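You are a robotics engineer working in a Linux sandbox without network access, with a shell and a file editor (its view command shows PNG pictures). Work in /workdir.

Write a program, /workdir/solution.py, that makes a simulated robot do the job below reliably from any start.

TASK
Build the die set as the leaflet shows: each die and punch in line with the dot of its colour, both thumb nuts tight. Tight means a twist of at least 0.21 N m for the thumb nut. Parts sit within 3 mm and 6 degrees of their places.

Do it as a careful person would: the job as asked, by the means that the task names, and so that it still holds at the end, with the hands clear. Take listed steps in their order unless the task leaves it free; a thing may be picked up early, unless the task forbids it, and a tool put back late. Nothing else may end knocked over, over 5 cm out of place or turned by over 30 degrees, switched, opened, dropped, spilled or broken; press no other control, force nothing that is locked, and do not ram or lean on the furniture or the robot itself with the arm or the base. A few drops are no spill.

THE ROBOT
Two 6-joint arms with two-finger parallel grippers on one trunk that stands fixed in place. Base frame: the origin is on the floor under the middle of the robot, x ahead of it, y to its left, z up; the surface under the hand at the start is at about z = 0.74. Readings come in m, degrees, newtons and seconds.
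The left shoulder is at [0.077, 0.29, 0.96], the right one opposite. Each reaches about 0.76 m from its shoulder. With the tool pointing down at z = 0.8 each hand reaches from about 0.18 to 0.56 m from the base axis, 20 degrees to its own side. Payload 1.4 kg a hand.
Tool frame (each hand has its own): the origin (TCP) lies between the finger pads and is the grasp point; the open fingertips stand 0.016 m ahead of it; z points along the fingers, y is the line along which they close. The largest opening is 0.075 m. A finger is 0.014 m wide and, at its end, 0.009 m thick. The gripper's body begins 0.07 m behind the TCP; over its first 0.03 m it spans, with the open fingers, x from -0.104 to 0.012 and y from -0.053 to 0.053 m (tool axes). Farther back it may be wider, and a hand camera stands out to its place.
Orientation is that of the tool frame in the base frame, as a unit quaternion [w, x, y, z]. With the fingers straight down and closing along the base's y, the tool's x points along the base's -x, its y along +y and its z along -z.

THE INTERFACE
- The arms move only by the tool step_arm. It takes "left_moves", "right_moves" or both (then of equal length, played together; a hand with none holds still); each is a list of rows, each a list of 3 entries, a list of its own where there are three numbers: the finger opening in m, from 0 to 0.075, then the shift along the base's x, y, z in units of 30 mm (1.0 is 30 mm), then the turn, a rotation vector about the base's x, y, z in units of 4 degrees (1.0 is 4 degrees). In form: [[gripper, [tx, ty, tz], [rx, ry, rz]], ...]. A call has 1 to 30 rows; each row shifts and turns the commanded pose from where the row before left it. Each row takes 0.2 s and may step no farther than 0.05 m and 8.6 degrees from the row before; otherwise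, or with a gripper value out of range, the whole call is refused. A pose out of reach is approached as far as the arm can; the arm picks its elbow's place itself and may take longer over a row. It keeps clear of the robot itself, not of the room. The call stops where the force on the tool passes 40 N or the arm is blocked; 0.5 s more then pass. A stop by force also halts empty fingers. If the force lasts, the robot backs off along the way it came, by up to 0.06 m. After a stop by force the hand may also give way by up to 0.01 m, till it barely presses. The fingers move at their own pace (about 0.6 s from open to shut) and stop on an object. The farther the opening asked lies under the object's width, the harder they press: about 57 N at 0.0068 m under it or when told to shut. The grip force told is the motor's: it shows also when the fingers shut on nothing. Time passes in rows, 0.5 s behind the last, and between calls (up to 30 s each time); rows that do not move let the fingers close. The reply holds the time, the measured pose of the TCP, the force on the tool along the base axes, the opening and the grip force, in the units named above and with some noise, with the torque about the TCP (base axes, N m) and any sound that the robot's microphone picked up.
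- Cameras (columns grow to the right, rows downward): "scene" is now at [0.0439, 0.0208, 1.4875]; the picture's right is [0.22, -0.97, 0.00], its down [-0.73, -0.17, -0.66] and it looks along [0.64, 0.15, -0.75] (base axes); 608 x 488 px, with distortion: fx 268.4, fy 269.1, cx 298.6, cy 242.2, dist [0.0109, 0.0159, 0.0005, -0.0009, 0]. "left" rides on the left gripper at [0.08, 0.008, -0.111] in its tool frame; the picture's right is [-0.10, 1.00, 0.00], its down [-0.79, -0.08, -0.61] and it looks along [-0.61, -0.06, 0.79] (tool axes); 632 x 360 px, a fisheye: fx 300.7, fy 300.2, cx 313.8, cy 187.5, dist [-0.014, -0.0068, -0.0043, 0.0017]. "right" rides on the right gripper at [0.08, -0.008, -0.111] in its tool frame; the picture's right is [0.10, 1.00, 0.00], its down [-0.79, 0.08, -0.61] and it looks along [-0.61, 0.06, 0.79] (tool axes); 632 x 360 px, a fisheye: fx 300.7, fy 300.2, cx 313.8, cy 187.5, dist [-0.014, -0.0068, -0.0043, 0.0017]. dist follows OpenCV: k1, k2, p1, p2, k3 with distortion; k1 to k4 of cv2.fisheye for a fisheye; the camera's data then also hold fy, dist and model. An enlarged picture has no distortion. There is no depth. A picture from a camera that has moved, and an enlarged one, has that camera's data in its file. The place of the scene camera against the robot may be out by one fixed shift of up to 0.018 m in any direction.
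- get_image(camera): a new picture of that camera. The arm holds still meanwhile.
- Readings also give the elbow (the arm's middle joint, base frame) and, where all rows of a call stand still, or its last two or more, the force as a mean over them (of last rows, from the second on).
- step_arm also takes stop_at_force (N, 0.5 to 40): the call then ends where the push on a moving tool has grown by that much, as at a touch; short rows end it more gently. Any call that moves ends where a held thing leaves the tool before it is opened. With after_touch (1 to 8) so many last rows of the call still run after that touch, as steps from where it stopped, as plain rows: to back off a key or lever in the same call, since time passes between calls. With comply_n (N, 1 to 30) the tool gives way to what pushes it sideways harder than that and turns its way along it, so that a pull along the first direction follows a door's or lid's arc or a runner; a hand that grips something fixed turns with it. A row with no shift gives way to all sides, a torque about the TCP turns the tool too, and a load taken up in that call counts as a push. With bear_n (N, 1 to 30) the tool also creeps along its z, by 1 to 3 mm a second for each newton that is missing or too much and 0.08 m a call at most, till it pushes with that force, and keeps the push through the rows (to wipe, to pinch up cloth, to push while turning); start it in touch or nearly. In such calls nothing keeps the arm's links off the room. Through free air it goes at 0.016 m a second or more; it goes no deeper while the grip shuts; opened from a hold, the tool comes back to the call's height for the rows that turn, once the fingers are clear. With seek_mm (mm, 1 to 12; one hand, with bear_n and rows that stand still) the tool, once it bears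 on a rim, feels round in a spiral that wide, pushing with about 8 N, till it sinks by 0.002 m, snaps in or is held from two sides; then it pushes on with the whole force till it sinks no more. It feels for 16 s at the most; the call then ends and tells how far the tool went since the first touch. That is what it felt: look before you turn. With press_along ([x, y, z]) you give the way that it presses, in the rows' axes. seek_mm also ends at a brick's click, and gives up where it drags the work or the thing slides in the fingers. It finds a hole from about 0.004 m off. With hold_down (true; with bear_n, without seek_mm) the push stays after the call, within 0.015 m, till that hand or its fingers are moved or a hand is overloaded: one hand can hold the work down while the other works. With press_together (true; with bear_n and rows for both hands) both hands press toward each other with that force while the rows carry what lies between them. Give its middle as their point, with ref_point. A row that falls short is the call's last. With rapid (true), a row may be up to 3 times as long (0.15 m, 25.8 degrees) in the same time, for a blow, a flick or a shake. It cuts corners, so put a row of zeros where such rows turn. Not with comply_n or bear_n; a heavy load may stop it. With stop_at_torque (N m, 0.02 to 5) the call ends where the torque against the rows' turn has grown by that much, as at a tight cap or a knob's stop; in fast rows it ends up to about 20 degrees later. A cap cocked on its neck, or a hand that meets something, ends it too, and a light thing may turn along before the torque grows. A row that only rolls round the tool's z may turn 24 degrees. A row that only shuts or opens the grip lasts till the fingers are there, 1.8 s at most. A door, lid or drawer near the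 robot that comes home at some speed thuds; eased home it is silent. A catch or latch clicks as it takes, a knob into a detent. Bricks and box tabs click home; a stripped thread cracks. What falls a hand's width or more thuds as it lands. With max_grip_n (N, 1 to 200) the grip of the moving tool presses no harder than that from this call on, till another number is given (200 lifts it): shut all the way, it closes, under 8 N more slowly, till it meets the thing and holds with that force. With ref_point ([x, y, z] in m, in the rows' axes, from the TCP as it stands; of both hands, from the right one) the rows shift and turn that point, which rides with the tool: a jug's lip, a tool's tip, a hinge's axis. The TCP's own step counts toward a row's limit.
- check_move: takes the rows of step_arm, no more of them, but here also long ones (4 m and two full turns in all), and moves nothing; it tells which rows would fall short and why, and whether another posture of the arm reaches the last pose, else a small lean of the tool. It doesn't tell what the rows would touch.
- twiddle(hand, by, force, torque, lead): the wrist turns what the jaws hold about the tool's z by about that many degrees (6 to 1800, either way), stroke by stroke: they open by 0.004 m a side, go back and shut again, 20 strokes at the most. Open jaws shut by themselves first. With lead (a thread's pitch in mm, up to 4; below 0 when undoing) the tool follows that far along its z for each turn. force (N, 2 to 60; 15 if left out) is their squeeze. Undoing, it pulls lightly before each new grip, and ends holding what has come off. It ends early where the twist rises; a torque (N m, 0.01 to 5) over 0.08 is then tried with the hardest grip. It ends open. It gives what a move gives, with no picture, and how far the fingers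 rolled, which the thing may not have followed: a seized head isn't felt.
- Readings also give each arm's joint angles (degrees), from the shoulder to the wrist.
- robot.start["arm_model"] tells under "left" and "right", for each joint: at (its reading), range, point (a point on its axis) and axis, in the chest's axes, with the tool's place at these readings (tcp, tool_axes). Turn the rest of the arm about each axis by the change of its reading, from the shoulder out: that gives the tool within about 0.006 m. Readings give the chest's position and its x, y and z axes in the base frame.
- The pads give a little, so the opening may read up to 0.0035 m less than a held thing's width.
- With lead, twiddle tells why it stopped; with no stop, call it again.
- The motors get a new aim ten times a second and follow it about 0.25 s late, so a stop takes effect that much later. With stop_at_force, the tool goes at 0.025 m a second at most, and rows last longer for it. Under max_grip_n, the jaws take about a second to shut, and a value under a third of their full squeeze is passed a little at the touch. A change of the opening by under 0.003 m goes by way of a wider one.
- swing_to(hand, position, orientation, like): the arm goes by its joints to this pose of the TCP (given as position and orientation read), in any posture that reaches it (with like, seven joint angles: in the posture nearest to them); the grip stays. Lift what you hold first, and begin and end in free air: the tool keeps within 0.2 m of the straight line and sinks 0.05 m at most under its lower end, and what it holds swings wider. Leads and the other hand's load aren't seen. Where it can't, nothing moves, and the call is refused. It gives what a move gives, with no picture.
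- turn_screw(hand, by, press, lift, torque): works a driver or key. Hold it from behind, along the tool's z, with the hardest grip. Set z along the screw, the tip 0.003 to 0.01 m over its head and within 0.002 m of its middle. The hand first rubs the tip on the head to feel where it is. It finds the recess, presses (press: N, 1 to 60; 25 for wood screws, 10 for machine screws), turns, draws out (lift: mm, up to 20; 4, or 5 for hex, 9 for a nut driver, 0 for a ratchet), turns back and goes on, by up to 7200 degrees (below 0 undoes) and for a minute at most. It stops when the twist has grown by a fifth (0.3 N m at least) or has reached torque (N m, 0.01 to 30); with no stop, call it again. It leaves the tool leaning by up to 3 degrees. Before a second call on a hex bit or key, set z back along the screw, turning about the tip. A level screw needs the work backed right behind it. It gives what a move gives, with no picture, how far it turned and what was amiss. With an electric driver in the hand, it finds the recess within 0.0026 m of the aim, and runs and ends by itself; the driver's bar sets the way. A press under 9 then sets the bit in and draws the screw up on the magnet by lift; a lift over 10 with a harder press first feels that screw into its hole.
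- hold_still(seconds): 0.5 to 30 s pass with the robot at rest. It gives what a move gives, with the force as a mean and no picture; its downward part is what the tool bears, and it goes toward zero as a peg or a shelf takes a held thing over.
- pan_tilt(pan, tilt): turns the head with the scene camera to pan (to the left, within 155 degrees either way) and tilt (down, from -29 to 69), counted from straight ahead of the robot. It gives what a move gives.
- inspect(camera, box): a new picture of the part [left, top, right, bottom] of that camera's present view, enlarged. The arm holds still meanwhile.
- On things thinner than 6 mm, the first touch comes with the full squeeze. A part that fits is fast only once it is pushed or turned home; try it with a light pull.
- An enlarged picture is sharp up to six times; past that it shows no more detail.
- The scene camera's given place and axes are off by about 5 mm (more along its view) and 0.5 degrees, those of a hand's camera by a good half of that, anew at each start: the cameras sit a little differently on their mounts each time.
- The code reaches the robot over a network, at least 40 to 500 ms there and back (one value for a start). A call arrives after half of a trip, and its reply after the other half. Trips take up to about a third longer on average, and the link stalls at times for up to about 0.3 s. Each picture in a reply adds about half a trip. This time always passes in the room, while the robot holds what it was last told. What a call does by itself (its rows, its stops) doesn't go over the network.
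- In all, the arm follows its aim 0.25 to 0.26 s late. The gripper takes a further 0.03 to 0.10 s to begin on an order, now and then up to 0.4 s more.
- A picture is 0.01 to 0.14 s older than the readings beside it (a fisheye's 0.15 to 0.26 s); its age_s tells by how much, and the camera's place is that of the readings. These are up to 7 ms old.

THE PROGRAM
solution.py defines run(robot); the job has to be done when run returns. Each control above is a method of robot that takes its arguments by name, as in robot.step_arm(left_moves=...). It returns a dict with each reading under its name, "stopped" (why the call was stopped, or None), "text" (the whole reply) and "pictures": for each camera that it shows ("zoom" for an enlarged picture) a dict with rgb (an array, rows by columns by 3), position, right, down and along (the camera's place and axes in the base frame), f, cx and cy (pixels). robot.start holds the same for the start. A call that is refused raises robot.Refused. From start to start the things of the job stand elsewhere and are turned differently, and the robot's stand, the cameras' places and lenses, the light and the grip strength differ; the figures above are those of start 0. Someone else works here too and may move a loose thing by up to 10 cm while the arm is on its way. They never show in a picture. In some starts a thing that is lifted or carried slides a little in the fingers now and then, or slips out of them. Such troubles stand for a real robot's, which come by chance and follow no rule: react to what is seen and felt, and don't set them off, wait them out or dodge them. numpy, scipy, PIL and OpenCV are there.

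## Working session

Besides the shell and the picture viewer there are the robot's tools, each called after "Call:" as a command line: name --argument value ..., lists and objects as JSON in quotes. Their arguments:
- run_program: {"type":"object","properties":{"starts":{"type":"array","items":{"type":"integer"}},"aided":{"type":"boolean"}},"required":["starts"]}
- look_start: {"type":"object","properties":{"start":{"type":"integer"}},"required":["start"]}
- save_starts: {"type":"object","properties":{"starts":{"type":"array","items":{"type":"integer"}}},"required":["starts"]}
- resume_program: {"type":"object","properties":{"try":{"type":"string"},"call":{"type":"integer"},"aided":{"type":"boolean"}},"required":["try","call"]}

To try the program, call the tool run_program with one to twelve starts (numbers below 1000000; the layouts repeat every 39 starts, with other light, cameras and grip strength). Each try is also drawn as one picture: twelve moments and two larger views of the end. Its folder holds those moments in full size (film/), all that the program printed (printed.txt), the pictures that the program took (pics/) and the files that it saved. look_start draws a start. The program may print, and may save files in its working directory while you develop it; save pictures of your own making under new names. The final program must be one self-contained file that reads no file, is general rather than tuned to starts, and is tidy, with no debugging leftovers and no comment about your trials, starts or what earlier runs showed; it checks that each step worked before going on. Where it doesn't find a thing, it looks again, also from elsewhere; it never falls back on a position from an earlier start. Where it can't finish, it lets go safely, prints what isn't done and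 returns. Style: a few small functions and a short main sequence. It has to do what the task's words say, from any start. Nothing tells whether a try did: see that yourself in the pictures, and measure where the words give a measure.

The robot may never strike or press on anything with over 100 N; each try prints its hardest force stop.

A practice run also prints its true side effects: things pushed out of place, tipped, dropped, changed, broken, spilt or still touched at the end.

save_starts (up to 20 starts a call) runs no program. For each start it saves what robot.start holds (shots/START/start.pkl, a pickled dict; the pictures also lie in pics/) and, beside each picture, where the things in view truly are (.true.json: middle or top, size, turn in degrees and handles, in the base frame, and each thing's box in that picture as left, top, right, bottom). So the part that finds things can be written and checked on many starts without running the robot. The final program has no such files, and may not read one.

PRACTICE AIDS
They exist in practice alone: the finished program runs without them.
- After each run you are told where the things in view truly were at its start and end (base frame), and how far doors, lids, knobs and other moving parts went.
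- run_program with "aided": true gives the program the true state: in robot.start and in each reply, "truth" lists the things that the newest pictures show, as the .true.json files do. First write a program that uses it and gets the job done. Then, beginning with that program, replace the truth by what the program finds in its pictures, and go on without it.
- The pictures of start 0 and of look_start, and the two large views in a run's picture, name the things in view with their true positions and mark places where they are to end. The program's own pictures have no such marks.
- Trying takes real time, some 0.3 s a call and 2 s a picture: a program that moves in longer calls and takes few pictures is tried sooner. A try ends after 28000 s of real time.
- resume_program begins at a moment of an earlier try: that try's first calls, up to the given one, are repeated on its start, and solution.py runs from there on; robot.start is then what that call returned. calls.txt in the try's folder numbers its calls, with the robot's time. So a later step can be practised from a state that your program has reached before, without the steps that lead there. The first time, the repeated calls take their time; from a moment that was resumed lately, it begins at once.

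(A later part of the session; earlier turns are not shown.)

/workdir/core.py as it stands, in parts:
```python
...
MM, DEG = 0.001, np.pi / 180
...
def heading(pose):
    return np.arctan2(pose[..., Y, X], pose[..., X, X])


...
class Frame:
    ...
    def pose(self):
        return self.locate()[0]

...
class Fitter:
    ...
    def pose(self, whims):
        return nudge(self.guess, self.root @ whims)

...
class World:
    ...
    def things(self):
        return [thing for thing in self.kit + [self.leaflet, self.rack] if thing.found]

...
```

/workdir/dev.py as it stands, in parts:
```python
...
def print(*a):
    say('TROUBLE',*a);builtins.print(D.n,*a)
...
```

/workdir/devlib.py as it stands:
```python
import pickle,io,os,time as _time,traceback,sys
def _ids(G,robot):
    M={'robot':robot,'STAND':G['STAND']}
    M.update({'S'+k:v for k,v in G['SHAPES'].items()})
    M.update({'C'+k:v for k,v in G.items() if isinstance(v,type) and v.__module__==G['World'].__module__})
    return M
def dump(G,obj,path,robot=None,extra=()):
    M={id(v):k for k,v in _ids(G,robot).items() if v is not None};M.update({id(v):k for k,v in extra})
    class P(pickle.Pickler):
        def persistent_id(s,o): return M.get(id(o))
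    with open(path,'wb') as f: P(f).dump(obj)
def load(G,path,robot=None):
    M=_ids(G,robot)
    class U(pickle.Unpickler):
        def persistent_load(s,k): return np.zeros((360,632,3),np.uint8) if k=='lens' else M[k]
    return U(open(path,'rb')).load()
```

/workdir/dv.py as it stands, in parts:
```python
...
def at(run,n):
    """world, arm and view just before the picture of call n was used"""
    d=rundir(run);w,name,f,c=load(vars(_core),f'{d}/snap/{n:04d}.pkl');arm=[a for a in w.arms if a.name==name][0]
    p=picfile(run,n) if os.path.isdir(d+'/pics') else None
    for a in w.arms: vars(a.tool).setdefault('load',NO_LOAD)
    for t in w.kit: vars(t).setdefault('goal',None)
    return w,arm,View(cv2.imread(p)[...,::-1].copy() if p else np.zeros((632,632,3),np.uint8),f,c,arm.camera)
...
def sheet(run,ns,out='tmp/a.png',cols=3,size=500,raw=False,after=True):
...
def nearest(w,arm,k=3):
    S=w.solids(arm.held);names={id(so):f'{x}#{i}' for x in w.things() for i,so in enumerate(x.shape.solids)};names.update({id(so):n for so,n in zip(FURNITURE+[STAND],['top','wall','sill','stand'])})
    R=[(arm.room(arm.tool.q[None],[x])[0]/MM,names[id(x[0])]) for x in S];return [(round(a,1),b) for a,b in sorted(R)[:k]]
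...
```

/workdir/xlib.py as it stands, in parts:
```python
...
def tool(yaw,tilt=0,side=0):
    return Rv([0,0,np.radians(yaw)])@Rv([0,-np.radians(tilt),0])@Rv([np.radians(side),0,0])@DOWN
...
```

```bash
cd /workdir; cat src/60_arm.py src/90_main.py; W=170 bash lg.sh 040_start32 178 225
```

```text
# ---------------------------------------------------------------- moving an arm

PARKED = np.array([-85, -10, 110, 80, 90, 0]) * DEG
JOINT_LAG = np.array([0.25, 0.2, 0.2, 0.33, 0.38, 0.35]) * DEG
LAG_BY_LOAD = np.array([0, 0.056, 0.045, 0.1, 0.1, 0.1]) * DEG
JOINT_GIVE = 1 / np.array([80, 80, 80, 40, 10, 10])
BENDS = np.array([0.1, 0.15, 0.25, 0.5, 0.5, 0.8]) * DEG
FULL_OPENING, RUNG = 75 * MM, 8 * MM
WRIST_BALLS = np.array([[0, 0, 0, 45], [-35, 0, 35, 38], [-76, -12, 74, 36], [-76, 12, 74, 36]]) * MM
# The robot itself keeps a hand, where it reads it to be, off its stand and its shoulders.
KEEP_OFF = [(solid, np.eye(4)) for solid in (box((-200, 164), (-437, 437), (775, 897)),
                                             *(box((0, 122), (y - 55, y + 55), (890, 990)) for y in (-300, 300)))]


@cache
def hand_cloud(opening):
    """Balls (x, y, z, radius) that stand for the gripper, with the opening in mm."""
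    steps = [box((back, front), side * (opening / 2 + np.array([0, thickness])), zs)
             for back, front, thickness, *zs in FINGER_STEPS for side in (-1, 1)]
    solids, balls = steps + [PALM, SLIDE], []
    for solid, (spacing, radius) in zip(solids, 4 * [(4.5 * MM, 0)] + 8 * [(6.5 * MM, 0.5 * MM)]):
        points = solid.skin(spacing)
        depths = [(points @ other.planes[:, :3].T + other.planes[:, 3]).max(1) for other in solids]
        balls += [[*point, radius] for point in points[(np.array(depths) < 0.01 * MM).sum(0) == 1]]
    camera = [[88, y, -121, 17] for y in (-7, 7)] + [[x, 0, -123, 11] for x in range(0, 80, 13)]
    return np.vstack([balls, np.array(camera + [[-44, 0, z, 40] for z in (-115, -140, -170)]) * MM])


def clearances(points, radii, solids, reach=25 * MM):
    """For each set of balls and each solid near any of them, the distance between them, up to the reach."""
    rows, grown = [np.full(len(points), reach)], reach + radii
    low, high = (points - grown[:, None]).min(1), (points + grown[:, None]).max(1)
    for solid, pose in solids:
        corners = carry(pose, solid.corners)
        least, most = corners.min(0), corners.max(0)
        sets = np.flatnonzero(((low < most) & (high > least)).all(1))
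        if len(sets):
            near = np.ones((len(sets), len(radii)), bool)
            for axis in (X, Y, Z):
                near &= np.abs(points[sets, :, axis] - (least + most)[axis] / 2) < (most - least)[axis] / 2 + grown
            which, ball = np.nonzero(near)
            planes = solid.planes @ inv(pose)
            distances = (planes[:, :3] @ points[sets[which], ball].T + planes[:, 3:]).max(0) - radii[ball]
            rows.append(np.full(len(points), reach))
            np.minimum.at(rows[-1], sets[which], distances)
    return np.array(rows).T


class Arm:
    def __init__(self, robot, world, name):
        self.robot, self.world, self.name, self.side = robot, world, name, SIDES[name]
        self.aim, self.moves = self.read_pose(robot.start), 4
        self.tool = Tool(world.belief, self.side, self.read_joints(robot.start))
        self.lens = robot.start["pictures"][name]
        self.camera = Frame(world.belief, self.tool, inv(self.aim) @ camera_pose(self.lens), sigmas(3, 0.35))
        self.opening = self.width = FULL_OPENING
        self.held = None

    def read_pose(self, reply):
        w, x, y, z = reply[f"{self.name}_orientation"]
        return make_pose(reply[f"{self.name}_position"], Rotation.from_quat([x, y, z, w]))

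    def read_joints(self, reply):
        """The joint readings, made finer by the reading of the tool's pose."""
        q = np.delete(reply[f"{self.name}_joint angles"], 2) * DEG
        frames, weights = links(self.side, q), 0.03 * DEG / sigmas(0.05, 0.07)
        twists = joint_twists(self.side, frames) * weights[:, None]
        rest = gap(self.read_pose(reply), frames[-1]) * weights
        return q + np.linalg.solve(twists.T @ twists + np.eye(6), twists.T @ rest)

    def read(self, reply):
        self.tool.moved(self.read_joints(reply))
        self.width = reply[f"{self.name}_width"]

    def resume(self, reply):
        """Goes on from where a call that did not run its course has left the hand."""
        self.read(reply)
        self.aim, self.moves = self.read_pose(reply), 0

    def blinds(self):
        opening = round(self.width / MM)
        return [PALM, *finger(-1, opening), *finger(1, opening)]

    def rows_to(self, poses):
        """Rows that lead the aim through the poses, in steps that the robot takes without rounding."""
        rows, grain = [], sigmas(0.1, 0.01)
        for pose in poses:
            step = gap(pose, self.aim)
            for left in range(int(max(norm(step[:3]) / (49 * MM), norm(step[3:]) / (8.4 * DEG))) + 1, 0, -1):
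                step = (gap(pose, self.aim) / left / grain).round() * grain
                rows.append([float(self.opening), (step[:3] / 0.03).tolist(), (step[3:] / (4 * DEG)).tolist()])
                self.aim = nudge(self.aim, step)
        return rows

    def send(self, poses, **stops):
        """Leads the aim through the poses; tells whether it stopped at a twist that it was told to stop at."""
        rows = self.rows_to(poses)
        for first in range(0, len(rows), 30):
            reply = self.robot.step_arm(**{f"{self.name}_moves": rows[first:first + 30]}, **stops)
            if reply["stopped"]:
                self.resume(reply)
                if stops and ("torque" in reply["stopped"] or "twist" in reply["stopped"]):
                    return True
                raise Trouble(f"the {self.name} arm {reply['stopped']}")
            if "out of reach" in reply["text"]:
                self.resume(reply)
                break
            self.read(reply)
        return False

    def lag(self, q):
        """How far friction lets each joint trail its aim."""
        return JOINT_LAG + LAG_BY_LOAD * np.abs(self.tool.torques(q))

    def droop(self, q):
        """How far the load draws each joint off its aim."""
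        return JOINT_GIVE * load_torques(self.side, links(self.side, q), *self.tool.load)

    def follow(self, path, stride, free=True, again=True, **stops):
        """Leads the joints along the path, allowing for lag and droop; free moves show where the aim truly is."""
        start, runs = self.tool.q, path - path[np.maximum(np.arange(len(path)) - 3, 0)]
        leads = self.lag(path[-1]) * np.sign(runs) * (np.abs(runs) > 0.05 * DEG)
        aims = path + leads - [self.droop(q) for q in path]
        aims[0], lead = joints_for(self.side, self.aim), leads[-1]
        aims = np.clip(aims, *(JOINT_RANGE + [0.3 * DEG, -0.3 * DEG]).T)
        poses = links(self.side, spaced(self.side, aims, stride))[-1]
        stopped = self.send([*poses[1:], poses[-1]], **stops)
        if free:
            wanted, reached = links(self.side, np.array([path[-1], self.tool.q]))[-1]
            excess = norm(gap(wanted, reached)[:3]) - (14 + 2 * self.tool.load[0] if self.moves > 1 else 25) * MM
            if excess > 0:
                self.send([reached])
                if again and excess < 15 * MM:
                    return self.follow(np.array([self.tool.q, path[-1]]), 10 * MM, again=False)
                self.aim, self.moves = links(self.side, self.tool.q)[-1], 0
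                raise Trouble(f"the {self.name} arm is held up")
            strain, lag = aims[-1] + self.droop(path[-1]) - self.tool.q, self.lag(self.tool.q)
            slid = (np.abs(self.tool.q - start) > 0.4 * DEG) & (lead != 0)
            surplus = strain - np.where(slid, lead, np.clip(strain, -lag, lag))
            self.aim = links(self.side, aims[-1] - surplus / min(self.moves + 1, 5))[-1]
            self.moves += slid.sum() > 2
        return stopped

    def sweep(self, poses, stride, free=True, **stops):
        """Moves the tool along a curve, given by poses that lie close together."""
        ways = np.sign(np.gradient(self.tool.rough_joints(poses), axis=0))
        return self.follow(np.array(list(map(self.tool.exact_joints, poses, ways))), stride, free, **stops)

    def joints_to(self, pose):
        rough = self.tool.exact_joints(pose, self.tool.way)
        return self.tool.exact_joints(pose, np.clip(self.tool.way + (rough - self.tool.q) / (0.25 * DEG), -1, 1))

    def slide(self, pose, stride=15 * MM, free=True):
        """Moves the tool along a straight line to the pose."""
        here, end = self.tool.pose, self.joints_to(pose)
        twist = gap(pose, here)
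        shares = np.linspace(0, 1, int(norm(twist[:3]) / (8 * MM)) + 2)
        path = self.tool.rough_joints(np.array([nudge(here, twist * share) for share in shares]))
        path += np.outer(1 - shares, self.tool.q - path[0]) + np.outer(shares, end - path[-1])
        self.follow(path, stride, free)

    def miss(self, pose, point):
        """How far a point of the tool is from where the pose would have it."""
        return (carry(pose, point[None]) - carry(self.tool.pose, point[None]))[0]

    def settle(self, pose, across, up=1.5 * MM, point=np.zeros(3), tries=5, free=True):
        """Brings the tool to the pose, within the given distances across and up."""
        for _ in range(tries):
            miss = self.miss(pose, point)
            if norm(miss[:2]) < across and abs(miss[Z]) < up and norm(gap(pose, self.tool.pose)[3:]) < 1.2 * DEG:
                return True
            self.slide(pose, free=free)
        return False

    def rise(self, height, stride=15 * MM):
        self.slide(up(height, self.tool.pose), stride)

    def stir(self, radius):
        """Leads the aim twice round a small level circle."""
        angles = np.arange(12) * 60 * DEG
        self.send([*shift(radius * np.cos(angles), radius * np.sin(angles)) @ self.aim, self.aim])

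    def grip(self, opening):
        self.opening = opening
        self.send([self.aim])

    def gaps(self, tools, balls, solids):
        """The distances of the solids from the wrist and from these balls of the tool, at each of its poses."""
        wrists = links(self.side, joints_for(self.side, tools))[3]
        points = [carry(poses.astype(np.float32), cloud[:, :3].astype(np.float32))
                  for poses, cloud in ((tools, balls), (wrists, WRIST_BALLS))]
        gaps = clearances(np.concatenate(points, 1), np.r_[balls[:, 3], WRIST_BALLS[:, 3]], solids)
        near = tools[:, X, 3] < 0.35
        as_read = links(self.side, self.tool.rough_joints(tools[near]))[-1].astype(np.float32)
        gaps[near, 0] = clearances(carry(as_read, balls[:, :3].astype(np.float32)), balls[:, 3], KEEP_OFF).min(1)
        return gaps

    def room(self, path, solids):
        """The least distance of the arm and its load from the solids, at each of these joint readings."""
        tools = links(self.side, path + self.world.belief.mean[self.tool.offset])[-1]
        tools = self.tool.locate(path[-1], np.zeros(6))[0] @ inv(tools[-1]) @ tools
        gaps = self.gaps(tools, hand_cloud(round((self.width if self.held else self.opening) / MM)), solids)
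        if self.held:
            load = carry(tools @ self.held.seen_from(self.tool)[0], self.held.shape.skin)
            gaps = np.c_[gaps, clearances(load, np.zeros(load.shape[1]), solids)]
        return gaps.min(1)

    def ladder(self, q, solids):
        """A way up from these joint readings: straight if that is clear, else bending back to where there is room."""
        frames, (ups, backs) = links(self.side, q), np.mgrid[:21, :21] * RUNG
        poses = shift(-backs * frames[0][X, X], -backs * frames[0][Y, X], ups) @ frames[-1]
        least, most = np.minimum(JOINT_RANGE[:, 0] + 6 * DEG, q), np.maximum(JOINT_RANGE[:, 1] - 3 * DEG, q)
        cells = np.clip(joints_for(self.side, poses, least[2]), least, most)
        room = self.room(cells[:, 0], solids)
        if (room > min(room[0] - 1 * MM, 15 * MM)).all():
            return cells[:, 0]
        room = self.room(cells.reshape(-1, 6), solids).reshape(ups.shape)
        tolls = 1 + (12 * MM / np.maximum(room - min(room[0, 0], 0) + 1 * MM, 0.05 * MM)) ** 2
        ways = {(0, 0): (0, [(0, 0)])}
        for i, j in list(np.ndindex(ups.shape))[1:]:
            cost, way = min(ways[cell] for cell in ((i - 1, j), (i, j - 1), (i - 1, j - 1)) if cell in ways)
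            ways[i, j] = cost + tolls[i, j], way + [(i, j)]
        return np.array([cells[cell] for cell in min(ways[len(ups) - 1, j] for j in range(len(ups)))[1]])

    def squeeze(self, path, solids):
        """The room that is wanted along the path, which is less near its ends, and the room that there is."""
        places, room = links(self.side, path)[-1][:, :3, 3], self.room(path, solids)
        from_ends = norm(places[:, None, :2] - places[[0, -1], :2], axis=2)
        return np.minimum((room[[0, -1]] - 3 * MM + 0.4 * from_ends).min(1), 22 * MM), room

    def eased(self, path, solids):
        """The path, bent at random where it is narrowest while that helps, and the room along it."""
        (wanted, room), rng = self.squeeze(path, solids), np.random.default_rng(0)
        rows, wanted = np.arange(len(path)), np.minimum(wanted + 2 * MM, 8 * MM)
        for _ in range(500):
            lacks = shortfall(wanted, room)
            if lacks.max() < 0.3:
                break
            middle = rng.choice(rows, p=lacks / lacks.sum())
            knots = np.clip(middle + rng.integers(2, 9, 3) * [-1, 0, 1], 0, rows[-1])
            bump = np.interp(rows, knots, [0, np.diff(knots).min(), 0], 0, 0)
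            bent, moved, its_room = path + np.outer(bump, rng.normal(size=6) * BENDS), bump > 0, room.copy()
            if moved.any() and (np.abs(bent - JOINT_RANGE.mean(1)) < np.ptp(JOINT_RANGE, axis=1) / 2)[moved].all():
                its_room[moved] = self.room(bent[moved], solids)
                if shortfall(wanted, its_room).sum() + kinks(bent) < lacks.sum() + kinks(path):
                    path, room = bent, its_room
        return path, room

    def thread(self, path, solids):
        """Follows the path, slowly where it is narrow."""
        path, room = self.eased(path, solids)
        if room.min() < min(room[0] - 1 * MM, room[-1] - 1 * MM, 1.5 * MM):
            raise Trouble(f"there is no clear way for the {self.name} arm")
        to_go = np.linspace(4 * MM * len(path), 0, len(path))
        strides = np.minimum(4 * MM + 1.6 * minimum_filter1d(room, 3), 8 * MM + to_go)
        self.follow(path, np.clip(strides, 7 * MM, (32 if self.held else 42) * MM))

    def travel(self, goal):
        """Goes by the joints to these readings on the lowest way that is clear."""
        solids, best = self.world.solids(self.held), (np.inf, None)
        ascent, descent = (drawn_in(self.ladder(q, solids)) for q in (self.tool.q, goal))
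        for out, back in sorted(product(range(0, len(ascent), 5), range(0, len(descent), 5)), key=sum):
            if best[0] > 0.02 * (out + back):
                path = spaced(self.side, np.vstack([ascent[:out + 1], descent[back::-1]]), 10 * MM)
                cost = shortfall(*self.squeeze(path, solids)).max() + 0.02 * (out + back)
                best = min(best, (cost, path), key=lambda way: way[0])
        self.thread(best[1], solids)

    def way_out(self, q, solids):
        """The rungs up from these joint readings to where there is room."""
        rungs = self.ladder(q, solids)
        return rungs[:1 + np.argmax(np.minimum(self.room(rungs, solids), 15 * MM))]

    def retreat(self):
        solids = self.world.solids(self.held)
        rungs = self.way_out(self.tool.q, solids)
        if len(rungs) > 1:
            self.thread(rungs, solids)

    def is_parked(self):
        return np.abs(self.tool.q - PARKED).max() < 3 * DEG

    def park(self):
        if not self.is_parked():
            self.travel(PARKED)
        self.opening = self.opening if self.held else FULL_OPENING

    def view(self, points, least=190):
        """An enlarged picture round these points of the base frame, out of the middle of the camera's view."""
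        rays = carry(inv(self.camera.pose), points)
        aside = norm(rays[:, :2], axis=1, keepdims=True) + 1e-9
        pixels = [self.lens["cx"], self.lens["cy"]] + self.lens["f"] * np.arctan2(aside, rays[:, 2:]) * rays[:, :2] / aside
        size = np.array(self.lens["rgb"].shape[1::-1]) - 1
        low, high = (size - size.min()) / 2, (size + size.min()) / 2
        pixels = np.clip(pixels, low, high)
        half = np.clip(np.ptp(pixels, axis=0).max() + 30, least, size.min()) / 2
        middle = np.clip((pixels.min(0) + pixels.max(0)) / 2, low + half, high - half)
        area = np.r_[middle - half, middle + half].round().astype(int).tolist()
        return as_view(self.robot.inspect(camera=self.name, box=area)["pictures"]["zoom"], self.camera)

    def see_fingers(self):
        """Learns from the open fingers' outline how the camera sits on the hand."""
        view = self.view(carry(self.tool.pose, box((0, 1), (-45, 45), (-10, 20)).corners))
        guess, jacobian = self.tool.seen_from(self.camera)
        fit = Fitter(view, FINGER_OUTLINES, None, guess, self.tool.doubt(self.camera), []).run()
        if fit.score > SURE_FIT:
            self.world.belief.learn(jacobian, fit.information, fit.pull)
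        return fit.score > SURE_FIT


def shortfall(wanted, room):
    """How badly the room falls short of what is wanted."""
    lack = np.maximum(wanted - room, 0)
    return lack / np.maximum(room - np.minimum(wanted, 0) + 3 * MM, 1 * MM)


def kinks(path):
    return 0.004 * np.sum((np.diff(path, 2, axis=0) / BENDS) ** 2)


def drawn_in(path):
    """The joint path, carried on till the arm is folded as when it is parked."""
    return np.vstack([path[:-1], np.linspace(path[-1], np.r_[path[-1, 0], PARKED[1:4], path[-1, 4:]], 11)])


def spaced(side, path, stride):
    """The joint path in even rows, none of which takes the tool farther than the stride or turns it much."""
    shares = np.linspace(0, len(path) - 1, 8 * len(path) + 17)
    fine = np.array([np.interp(shares, np.arange(len(path)), column) for column in path.T]).T
    poses = links(side, fine)[-1]
    shifts = norm(np.diff(poses[:, :3, 3], axis=0), axis=1)
    turns = norm(np.diff(poses[:, :3, :3], axis=0), axis=(1, 2)) / np.sqrt(2)
    strides = np.interp(shares[1:], np.arange(len(path)), np.broadcast_to(stride, len(path)))
    turns = np.maximum(turns, 0.85 * np.abs(np.diff(fine, axis=0)).max(1))
    rows = np.r_[0, np.cumsum(np.maximum(shifts / strides, turns / np.minimum(7.5 * DEG, strides / 0.11)) + 1e-9)]
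    marks = np.linspace(0, rows[-1], int(rows[-1]) + 2)
    return np.array([np.interp(marks, rows, column) for column in fine.T]).T



# ---------------------------------------------------------------- the job

def assemble(robot, world, dots):
    for thing, goal in steps(world, dots):
        install(robot, world, thing, goal)
    first, second = world.parts("nut")
    tighten(robot, world, first, to_the_end=False)  # one nut alone would rock the top plate over the punches' heads
    tighten(robot, world, second)
    tighten(robot, world, first)


def stand_clear(world):
    """Sets down what a hand still holds, and takes both hands away from the work."""
    for arm in world.arms:
        for action in (free_hand, Arm.park):
            try:
                action(arm)
            except (Trouble, arm.robot.Refused) as trouble:
                print(trouble)


def run(robot):
    world = World()
    world.arms = [Arm(robot, world, name) for name in SIDES]
    try:
        dots = survey(robot, world)
        for arm in world.arms[::-1]:
            get_bearings(arm)
        assemble(robot, world, dots)
    except (Trouble, robot.Refused) as trouble:
        print(f"Stopped: {trouble}.")
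    stand_clear(world)
    undone = ([f"fitting the {thing}" for thing in world.kit[2:] if not thing.fitted]
              + [f"tightening the {nut}" for nut in world.parts("nut") if not nut.tight])
    print("Not done: " + ", ".join(undone) + "." if undone else "The die set is built, and both nuts are tight.")
 178 412.9 see silver base 0.85 d [0. -0.5 -0.1 0.1 0. 0.] sd[0.2 0.1 0.4] f380
 178 412.9 see blue die 0.79 d [0.2 -0.4 0. -0. -0.2 -0.] sd[0.3 0.2 0.5] f380
 178 412.9 result blue die [-0. 0.4 -0.] L0.2
 178 412.9 CHECKPOINT 178
 178 412.9 leeway -1.9 room -0.7 ends -0.2 14.3 bent [0.2 0.2 0.6 3.3 1.9 3.3]
 178 412.9 leeway -2.4 room -2.4 ends -2.4 14.5 bent [0.3 0.2 0.5 1.8 3.8 3.8]
 178 412.9 leeway -0.5 room -0.5 ends -0.5 15.8 bent [0.7 0.5 0.7 6.4 0.8 6.3]
 178 412.9 leeway -2.7 room -2.7 ends -2.7 15.8 bent [0.4 0.3 0.4 2.3 1.6 2.9]
 178 412.9 plan cost 30.7 26.4s
 178 412.9 PICK bronze spacer right tilt 56 roll -3 [-9.9 -8.2 24.5] SCANT
 179 447.0 travel left [-85. -10. 110. 80. 90. 0.] miss [-0.2 -0.1 0.1 -0.1 -0.1 -0.1]
 181 456.7 travel right [20.3 42.8 88.9 -12.1 74.5 -14.] miss [-0.1 0. -0.2 0.7 -0.3 -0.4]
 182 456.7 see bronze spacer 0.79 d [3.5 -0.2 0.4 0. 0.3 0.1] sd[0.3 0.3 0.7] f798
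 182 456.7 leeway 0.4 room 0.4 ends 17.1 0.4 bent [0.1 0.3 0.8 2.6 1.9 2.3]
 183 463.9 travel right [20.1 66. 64.7 -10.4 74.6 -14.1] miss [-0.2 0.6 -0.6 0.7 -0.1 -0.3]
 184 463.9 see bronze spacer 0.68/0.77 d [0.3 1.1 0.9 -0.1 0. -0.1] sd[0.3 0.2 0.6] f845
 185 466.2 slide 3.2 miss [-0.2 -0. -2.9 -0.2 0.6 0.] F [-11.1, -3.3, 2.8]
 186 466.2 see bronze spacer 0.72 d [0.5 0.4 0.3 -0. 0.1 0.] sd[0.3 0.2 0.6] f844
 190 472.7 TROUBLE the right arm is held up
 191 473.8 grip 35.3 -> 35.5 0.0
 191 473.8 leeway -3.9 room -3.9 ends -3.9 20.0 bent [0.3 0.6 1.5 1.9 1. 5.1]
 194 487.9 travel right [-85. -10. 110. 80. 90. 0.] miss [0.7 0.2 -0.3 0.2 0.2 0.5]
 198 487.9 see bench leaflet 0.84 d [1.8 -0.6 0. 0. 0. 1.8] f1000
 198 487.9 see silver base 0.93 d [-0.1 0.1 0. 0. 0. 0.] f1000
 198 487.9 see silver holder 0.88 d [-0. -0. 0. 0. 0. -0.] f1000
 198 487.9 see silver punch plate 0.86 d [-0.1 0.1 -0. -0. -0. 0.] f1000
 198 487.9 see black stripper plate 0.83 d [0. 0. -0. -0. -0. 0.] f1000
 198 487.9 see orange top plate 0.91 d [0.7 -0.2 -0. 0. 0. -0.1] f1000
 198 487.9 see green punch 0.84 d [-0. -0. -0. -0. -0.1 -0.] f1000
 198 487.9 see red punch 0.80 d [0. 0. 0. 0. -0. -0.] f1000
 198 487.9 see yellow punch 0.80 d [0. 0. 0. -0. -0. 0.] f1000
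 198 487.9 see blue punch 0.84 d [0.1 0.1 0. 0. -0.1 0.] f1000
 198 487.9 search bronze spacer True [677.8 -38.8 740.] L0 None
 198 487.9 see purple spring 0.96 d [0. 0.1 0. 0. 0. 0.] f1000
 198 487.9 see black nut 0.75 d [-0. 0.1 0. 0. 0. 0.] f1000
 198 487.9 see bronze spacer 0.89 d [0. 0. 0. 0. 0. 0.] f1000
 198 487.9 see purple spring 0.86 d [0. 0. 0. 0. 0. 0.] f1000
 198 487.9 see black nut 0.75 d [-0. -0.1 0. 0. 0. -0.] f1000
 198 487.9 leeway -1.5 room -0.4 ends 0.7 14.0 bent [0.6 0.7 0.9 4.4 1.2 6.1]
 198 487.9 leeway -2.5 room -1.9 ends -1.4 14.2 bent [0.2 0.2 0.5 3.5 1.7 3.2]
 198 487.9 leeway -1.6 room 0.4 ends 0.4 15.3 bent [0.2 0.6 0.5 3.1 2.2 2.9]
 198 487.9 leeway -2.2 room -1.8 ends -1.8 15.3 bent [0.2 0.6 0.5 3.5 1.6 3.2]
 198 487.9 TROUBLE the bronze spacer cannot be reached
 202 487.9 see bench leaflet 0.84 d [1.8 -0.6 0. 0. 0. 1.8] f1000
 202 487.9 see silver base 0.94 d [-0.1 0.1 0. 0. 0. 0.] f1000
 202 487.9 see silver holder 0.87 d [-0. -0. 0. 0. 0. -0.] f1000
 202 487.9 see silver punch plate 0.85 d [0. 0. -0. -0. 0. 0.] f1000
 202 487.9 see black stripper plate 0.82 d [0. -0. -0. -0. -0. -0.] f1000
 202 487.9 see orange top plate 0.92 d [0.2 -0.1 -0. -0. 0. -0.] f1000
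 202 487.9 see green punch 0.84 d [0. -0. 0. -0. -0. -0.] f1000
 202 487.9 see red punch 0.80 d [0. 0. 0. 0. -0. 0.] f1000
 202 487.9 see yellow punch 0.82 d [0. 0. 0. -0. -0. -0.] f1000
 202 487.9 see blue punch 0.84 d [0.1 0.1 0. 0. -0.1 0.] f1000
 202 487.9 search bronze spacer True [677.9 -38.8 740.] L0 None
 202 487.9 see purple spring 0.94 d [0. 0. 0. 0. 0. 0.] f1000
 202 487.9 see black nut 0.75 d [-0. 0. 0. 0. 0. 0.] f1000
 202 487.9 see bronze spacer 0.89 d [-0. 0. 0. 0. 0. 0.] f1000
 202 487.9 see purple spring 0.83 d [0. 0. 0. 0. 0. 0.] f1000
 202 487.9 see black nut 0.76 d [-0. -0. 0. 0. 0. -0.] f1000
 203 505.1 travel left [-0.4 18.3 90.3 70.5 88.8 0.7] miss [-0. 0.1 0.1 -0. 0.5 0.]
 204 505.1 search bronze spacer False [677.9 -38.8 740.] L0 None
 205 511.3 travel left [-85. -10. 110. 80. 90. 0.] miss [-0.2 -0.1 0.2 -0.1 -0.3 0.1]
 206 516.5 travel right [27.1 41.8 53.4 79.4 92.1 3.4] miss [-0.1 0.1 -0.4 0.4 0.3 -0.6]
 207 516.5 see bronze spacer 0.94 d [-0.4 -1.7 1.8 0.4 -0.1 0.1] sd[1.9 1.1 1.8] f380
 207 516.5 leeway -1.9 room 2.0 ends 2.0 13.6 bent [0.4 0.5 0.8 7.1 3.4 12.9]
 207 516.5 leeway -3.3 room -0.2 ends -0.2 13.8 bent [0.2 0.9 1.6 5.1 0.8 5.4]
 207 516.5 plan cost 27.4 20.7s
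 207 516.5 PICK bronze spacer right tilt 56 roll 6 [-10.1 -8.1 25.5] 
 208 541.7 travel right [20. 40.5 92. -13.7 79. -0.4] miss [-0.1 0.1 -0.3 0.1 -0.3 0.2]
 209 541.7 see bronze spacer 0.60/0.69 d [0.3 2.3 1.8 -0.3 0.5 0.2] sd[0.4 0.3 1.7] f792
 209 541.7 leeway -2.4 room 1.1 ends 17.1 1.1 bent [0.4 0.5 0.9 6.1 6.2 15.8]
 210 550.0 travel right [20.2 64.4 64. -9.2 78.8 -0.1] miss [-0. 0.7 -1.4 1.5 -0.1 0.3]
 211 550.0 see bronze spacer 0.86 d [-1. 3.2 1.3 -0.2 -0.1 -0.2] sd[0.4 0.2 1.] f817
 212 552.2 slide 4.1 miss [-0.3 3.4 0.3 -0.4 0.5 0.4] F [-16.4, -6.4, 2.1]
 213 553.5 slide 3.4 miss [-0.5 3.5 0.3 -0.1 0.6 0.2] F [-14.5, -6.6, 1.3]
 214 554.7 slide 3.6 miss [-0.4 3.3 0.5 -0.2 0.6 0.2] F [-20.6, -9.4, 2.4]
 215 555.9 slide 3.3 miss [-1.1 4.1 0.6 -0. 0.7 0.5] F [-20.6, -10.2, 2.7]
 216 557.2 slide 4.3 miss [-0.4 3. 0.1 -0.3 0.6 0.2] F [-20.1, -8.5, 1.3]
 220 562.5 TROUBLE the right arm is held up
 221 563.5 grip 75.0 -> 74.8 0.1
 222 564.8 grip 41.4 -> 41.2 0.1
 222 564.8 leeway -2.7 room 5.6 ends 6.0 17.4 bent [0.8 1.7 2.5 8.4 4.1 27.7]
 224 578.7 travel right [-85. -10. 110. 80. 90. 0.] miss [-0.1 0.2 0.4 -0.3 -0.3 0.2]
 225 582.8 travel left [-0.4 8.7 96.7 63.5 88.9 0.6] miss [0.2 -0.3 0.1 -0. 0.6 -0.]
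```

```bash
cd /workdir; cat dv.py; ls runs/040_start32 | head -20; ls runs/040_start32/film; tail -30 runs/040_start32/printed.txt
```

```text
from core import *
import pickle,time,glob,sys
np.set_printoptions(precision=3,suppress=True,linewidth=200)
def dots(im,uv,col,r=8):
    for u in uv:
        if np.all(np.abs(u)<1e4): cv2.circle(im,tuple(np.round(u*16).astype(int)),r,col,-1,cv2.LINE_AA,4)
def overlay(world,view,things=None,im=None,scale=1):
    if im is None: im=cv2.resize(view.rgb[...,::-1],None,fx=scale,fy=scale,interpolation=cv2.INTER_CUBIC)
    for t in things or world.things():
        F=Fitter(view,t.shape,t.paint,t.seen_from(view.camera)[0],np.zeros((6,6)),world.bodies(view.camera.pose,t))
        if len(F.points): dots(im,(F.linearise(np.zeros(6))[0]+.5)*scale-.5,(0,0,255) if t.paint not in('red','orange') else (255,255,0))
    return im
def offsets(world,view,t,span=3):
    """per edge: mean offset in mm (outward for rings) and held share, at the believed pose"""
    T=t.seen_from(view.camera)[0];F=Fitter(view,t.shape,t.paint,T,np.zeros((6,6)),world.bodies(view.camera.pose,t))
    if len(F.points)<5: return {}
    P,_,N=t.shape.outline(inv(T)[:3,3]);N=N[F.visible(T,P)]
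    px,n,J=F.linearise(np.zeros(6));tg,s=view.edges_near(px,n,span);o=((tg-px)*n).sum(1)
    out=np.cross(F.tangents,[0,0,1.]);flank=norm(out,axis=1)<.5;out[flank]=F.points[flank]*[1,1,0]
    for k in np.unique(N):
        m=N==k
        if np.ptp(F.tangents[m],axis=0).max()<1e-6 and not flank[m][0]: out[m]*=np.sign(out[m][0]@F.points[m][0])
    out/=norm(out,axis=1,keepdims=True)+1e-9;g=(J[:,:3]*(out@T[:3,:3].T)).sum(1)/1000
    return {int(k):(np.median((o/g)[(N==k)&(s>3)]),((N==k)&(s>3)).sum()/(N==k).sum(),np.median(np.abs(o/g-np.median((o/g)[(N==k)&(s>3)]))[(N==k)&(s>3)])) for k in np.unique(N) if ((N==k)&(s>3)).sum()>2}
def survey_log(run):
    L=pickle.load(open(run+'/log.pkl','rb'))
    Zs=[r['pictures']['zoom'] for n,k,r in L if n=='inspect' and k['camera']=='scene']
    p=[r['pictures']['scene'] for n,k,r in L if n=='get_image'][0]
    K=np.array([[p['f'],0,p['cx']],[0,p['fy'],p['cy']],[0,0,1]]);K2=K.copy();K2[1,1]=p['f']
    w=World();w.head.put(None,camera_pose(p),sigmas(10,.5))
    v0=View(cv2.undistort(p['rgb'],K,np.array(p['dist']),None,K2),p['f'],(p['cx'],p['cy']),w.head);w.set_bench(v0)
    v=mosaic(Zs,w.head);w.find_leaflet(v)
    return w,v,v0,L
exec(open('/workdir/devlib.py').read())
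import core as _core
def rundir(r): return sorted(glob.glob(f'/workdir/runs/{r}*'),key=len)[0]
def at(run,n):
    """world, arm and view just before the picture of call n was used"""
    d=rundir(run);w,name,f,c=load(vars(_core),f'{d}/snap/{n:04d}.pkl');arm=[a for a in w.arms if a.name==name][0]
    p=picfile(run,n) if os.path.isdir(d+'/pics') else None
    for a in w.arms: vars(a.tool).setdefault('load',NO_LOAD)
    for t in w.kit: vars(t).setdefault('goal',None)
    return w,arm,View(cv2.imread(p)[...,::-1].copy() if p else np.zeros((632,632,3),np.uint8),f,c,arm.camera)
def calls(run):
    f=open(rundir(run)+'/calls.pkl','rb');L=[]
    while True:
        try: L.append(pickle.load(f))
        except EOFError: return L
def sheet(run,ns,out='tmp/a.png',cols=3,size=500,raw=False,after=True):
    ims=[]
    for n in ns:
        w,arm,v=at(run,n)
        if after and not raw:
            for t in sorted(w.things(),key=lambda t:t is not arm.held): w.observe(v,t)
        im=v.rgb[...,::-1].copy() if raw else overlay(w,v)
        im=cv2.resize(im,(size,size),interpolation=cv2.INTER_AREA)[::-1,::-1].copy();cv2.putText(im,str(n),(5,20),0,.6,(255,255,255),2);ims.append(im)
    while len(ims)%cols: ims.append(0*ims[0])
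    cv2.imwrite(out,np.vstack([np.hstack(ims[i:i+cols]) for i in range(0,len(ims),cols)]))
def picfile(run,n):
    ns=[c[0] for c in calls(run) if c[1]=='inspect'];P=sorted(glob.glob(rundir(run)+'/pics/*_zoom.png'),key=lambda p:int(p.split('/')[-1].split('_')[0]))
    return P[ns.index(n)+len(P)-len(ns)] if len(P)>=len(ns) else P[ns.index(n)]
class _R:
    def __init__(s,st): s.start=st
def true_world(s):
    import os
    f=f'/workdir/tmp/w{s}.pkl'
    if os.path.exists(f):
        w=load(vars(_core),f)
        for t in w.kit: vars(t).setdefault('goal',None);vars(t).setdefault('tight',False)
        return w
    if os.path.exists(f'/workdir/runs/008_start{s}'): w,v,v0,L=survey_log(f'/workdir/runs/008_start{s}');T=L[0][2]['truth']
    else: w,v=resurvey([d for d in sorted(glob.glob(f'/workdir/runs/*_start{s}')) if os.path.isdir(d+'/pics')][-1].split('/')[-1]);T=shot_truth(s)
    for t in w.kit: w.search(v,t)
    w.find_rack(v);w.arms=[Arm(_R(start_of(s)),w,h) for h in SIDES]
    for t in w.kit:
        m=[0,0,t.shape.height/2];c=carry(t.pose,np.array([m]))[0]
        M=[np.array(a['centre']) for a in T if a['name']==str(t) or t.kind=='base' and 'base' in a['name']]
        if M:
            e=min(M,key=lambda e:norm(e-c))
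            if norm(e-c)<.04:
                for k in(X,Y): t.pin(None,[m],k,e[k],.001)
    for a in w.arms: a.robot=None;a.lens=None
    dump(vars(_core),w,f);return w
def nearest(w,arm,k=3):
    S=w.solids(arm.held);names={id(so):f'{x}#{i}' for x in w.things() for i,so in enumerate(x.shape.solids)};names.update({id(so):n for so,n in zip(FURNITURE+[STAND],['top','wall','sill','stand'])})
    R=[(arm.room(arm.tool.q[None],[x])[0]/MM,names[id(x[0])]) for x in S];return [(round(a,1),b) for a,b in sorted(R)[:k]]
import json,os
def pic(f):
    d=json.load(open(f[:-4]+'.json'));d['rgb']=cv2.imread(f)[...,::-1].copy();return d
def scene_surveys(run):
    """the scene zooms of a run, by picture file"""
    P=sorted(glob.glob(rundir(run)+'/pics/*_zoom.png'),key=lambda p:int(p.split('/')[-1].split('_')[0]))
    return [p for p in P if json.load(open(p[:-4]+'.json'))['position'][2]>1.4]
def resurvey(run):
    P=list(map(pic,scene_surveys(run)[:5]));w=World();w.head.put(None,camera_pose(P[0]),sigmas(10,.5));w.set_bench(as_view(P[0],w.head))
    v=mosaic(P[1:],w.head);w.find_leaflet(v);return w,v
def shot_truth(s):
    T={}
    for f in glob.glob(f'/workdir/shots/{s%39}/pics/*.true.json'):
        for t in json.load(open(f))['things']: T[t['name']+str(t['centre'])]=t
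    return list(T.values())
def survey_at(run,n):
    """the scene mosaic's pictures taken last before call n"""
    ns=[c[0] for c in calls(run) if c[1]=='inspect' and c[2]['camera']=='scene' and c[0]<=n][-4:]
    return [pic(picfile(run,k)) for k in ns]
def last_snap(run,n):
    S=sorted(int(f[-8:-4]) for f in glob.glob(rundir(run)+'/snap/[0-9]*.pkl'));return at(run,max(s for s in S if s<=n))
def restock(run,n,name=None):
    """the world as it was for the scene survey before call n, arms parked, hands empty"""
    w,arm,v=last_snap(run,[c[0] for c in calls(run) if c[1]=='inspect' and c[2]['camera']=='scene' and c[0]<=n][-4])
    for a in w.arms:
        if a.held: a.held.hand_to(None);a.held.found,a.held,a.tool.load=False,None,NO_LOAD
        a.tool.moved(PARKED)
    return w,mosaic(survey_at(run,n),w.head)

def start_of(s): return pickle.load(open(f'/workdir/shots/{s}/start.pkl','rb'))
calls.pkl
calls.txt
dev.log
film
film.png
pics
printed.txt
snap
solution.py
00_0s.png
01_56s.png
02_86s.png
03_111s.png
04_167s.png
05_218s.png
06_257s.png
07_338s.png
08_399s.png
09_542s.png
10_640s.png
11_795s.png
190 the right arm is held up
198 the bronze spacer cannot be reached
220 the right arm is held up
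246 the bronze spacer cannot be reached
252 the bronze spacer cannot be reached
263 the bronze spacer cannot be reached
270 the bronze spacer cannot be reached
294 the bronze spacer cannot be reached
305 the bronze spacer cannot be reached
305 STOP the bronze spacer is not in its place
undone ['silver punch plate', 'black stripper plate', 'orange top plate', 'green punch', 'red punch', 'yellow punch', 'blue punch', 'bronze spacer', 'purple spring', 'black nut', 'bronze spacer', 'purple spring', 'black nut'] [False, False]
cpu 285
```

Call:
look_start --start 32

```text
t: 0.0
left_position: [0.3417, 0.1973, 0.9682]
left_orientation: [0.002, 0.0, 1.0, -0.003]
left_force: [0.5, -1.2, 0.7]
left_wrist_torque: [-0.01, 0.01, 0.01]
left_width: 0.0751
left_gripper_force: 0.1
left_joint angles: [17.4, 14.9, 0.0, 90.4, 74.4, 89.7, 17.4]
left_elbow: [0.1435, 0.2758, 1.2124]
right_position: [0.3092, -0.1244, 0.969]
right_orientation: [0.003, -0.001, 1.0, 0.007]
right_force: [0.8, -0.5, 0.4]
right_wrist_torque: [-0.03, 0.0, 0.0]
right_width: 0.0751
right_gripper_force: 0.0
right_joint angles: [30.7, 14.6, 0.0, 90.5, 74.1, 89.5, 30.6]
right_elbow: [0.1335, -0.2597, 1.2126]
chest position: [-0.0001, 0.0, 0.9601]
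chest axes: [[1.0, 0.0, 0.0], [0.0, 1.0, 0.0], [0.0, 0.0, 1.0]]
head pan, tilt: [15.1, 51.8]
pictures: runs/041_start32/pics/000_scene.png, runs/041_start32/pics/000_right.png, runs/041_start32/pics/000_left.png
```

View /workdir/runs/040_start32/film/09_542s.png

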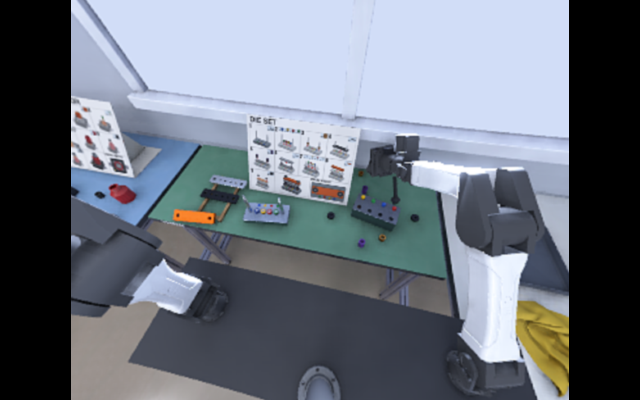

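```bash
cd /workdir; cat > t1.py <<'E'
from dv import *
for n in (184,186,211):
    w,arm,v=at('040_start32',n)
    print(n,nearest(w,arm,5),arm.tool.pose[:3,3]/MM,'q',arm.tool.q/DEG)
    print(' bench',w.bench.pose[:3,3]/MM,heading(w.bench.pose)/DEG,w.bench_half/MM, 'off',w.belief.mean[arm.tool.offset]/DEG)
for t in w.things(): print(t,t.pose[:3,3]/MM)
sheet('040_start32',[182,184,186,207,209,211],size=420)
E
timeout 100 python t1.py; cat runs/041_start32/pics/000_scene.true.json 2>/dev/null | head -c 600; ls shots | tr '\n' ' '
```

```text
184 [(np.float64(-0.9), 'bench leaflet#0'), (np.float64(3.7), 'sill'), (np.float64(8.3), 'bronze spacer#0'), (np.float64(16.8), 'top'), (np.float64(20.5), 'purple spring#0')] [667.286 -45.829 780.94 ] q [ 20.292  65.414  65.298 -11.103  74.704 -13.802]
 bench [503.005 200.751 740.   ] 0.17281413396848397 [222.811 572.262] off [-0.231  0.264  0.88   3.769 -2.36  -1.741]
186 [(np.float64(-0.4), 'bench leaflet#0'), (np.float64(3.8), 'sill'), (np.float64(9.3), 'bronze spacer#0'), (np.float64(16.9), 'top'), (np.float64(21.1), 'purple spring#0')] [668.143 -46.677 781.342] q [ 20.334  65.504  65.298 -11.504  74.695 -14.092]
 bench [503.097 200.965 740.   ] 0.19193751163835518 [222.811 572.262] off [-0.226  0.537  0.768  3.747 -2.372 -1.745]
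211 [(np.float64(4.2), 'sill'), (np.float64(7.8), 'silver holder#0'), (np.float64(9.8), 'bench leaflet#0'), (np.float64(20.3), 'wall'), (np.float64(21.4), 'blue punch#0')] [668.762 -47.071 796.552] q [ 20.283  63.676  65.419 -10.689  78.898  -0.397]
 bench [502.505 200.251 740.   ] 0.14035150598097365 [222.811 572.262] off [-0.298  0.645  0.652  3.809 -2.382 -1.769]
silver base [390.35  301.239 740.   ]
silver holder [ 474.602 -108.21   740.   ]
silver punch plate [504.975 518.815 751.922]
black stripper plate [428.97  520.733 752.038]
orange top plate [322.584 571.693 750.221]
green die [395.252 263.757 752.   ]
red die [391.665 288.751 752.004]
yellow die [388.598 313.422 751.905]
blue die [385.157 338.34  751.972]
green punch [500.733 -93.791 747.053]
red punch [ 482.701 -171.746  747.067]
yellow punch [509.912 -54.765 747.075]
blue punch [ 491.817 -132.653  747.06 ]
bronze spacer [678.805 -38.567 738.311]
purple spring [342.875 -70.996 740.   ]
black nut [434.744  55.107 740.   ]
bronze spacer [ 382.033 -144.284  740.   ]
purple spring [583.855 -62.655 740.   ]
black nut [ 491.256 -263.82   740.   ]
bench leaflet [500.299 211.609 740.   ]
None rack [428.964 520.831 740.   ]
0 1 10 11 12 13 14 15 16 17 18 19 2 20 21 22 23 24 25 26 27 3 4 5 6 7 8 9 
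```

Call:
save_starts --starts '[32,33]'

```text
shots/32: start.pkl, pics/000_scene.true.json, pics/000_right.true.json, pics/000_left.true.json
shots/33: start.pkl, pics/000_scene.true.json, pics/000_right.true.json, pics/000_left.true.json
```

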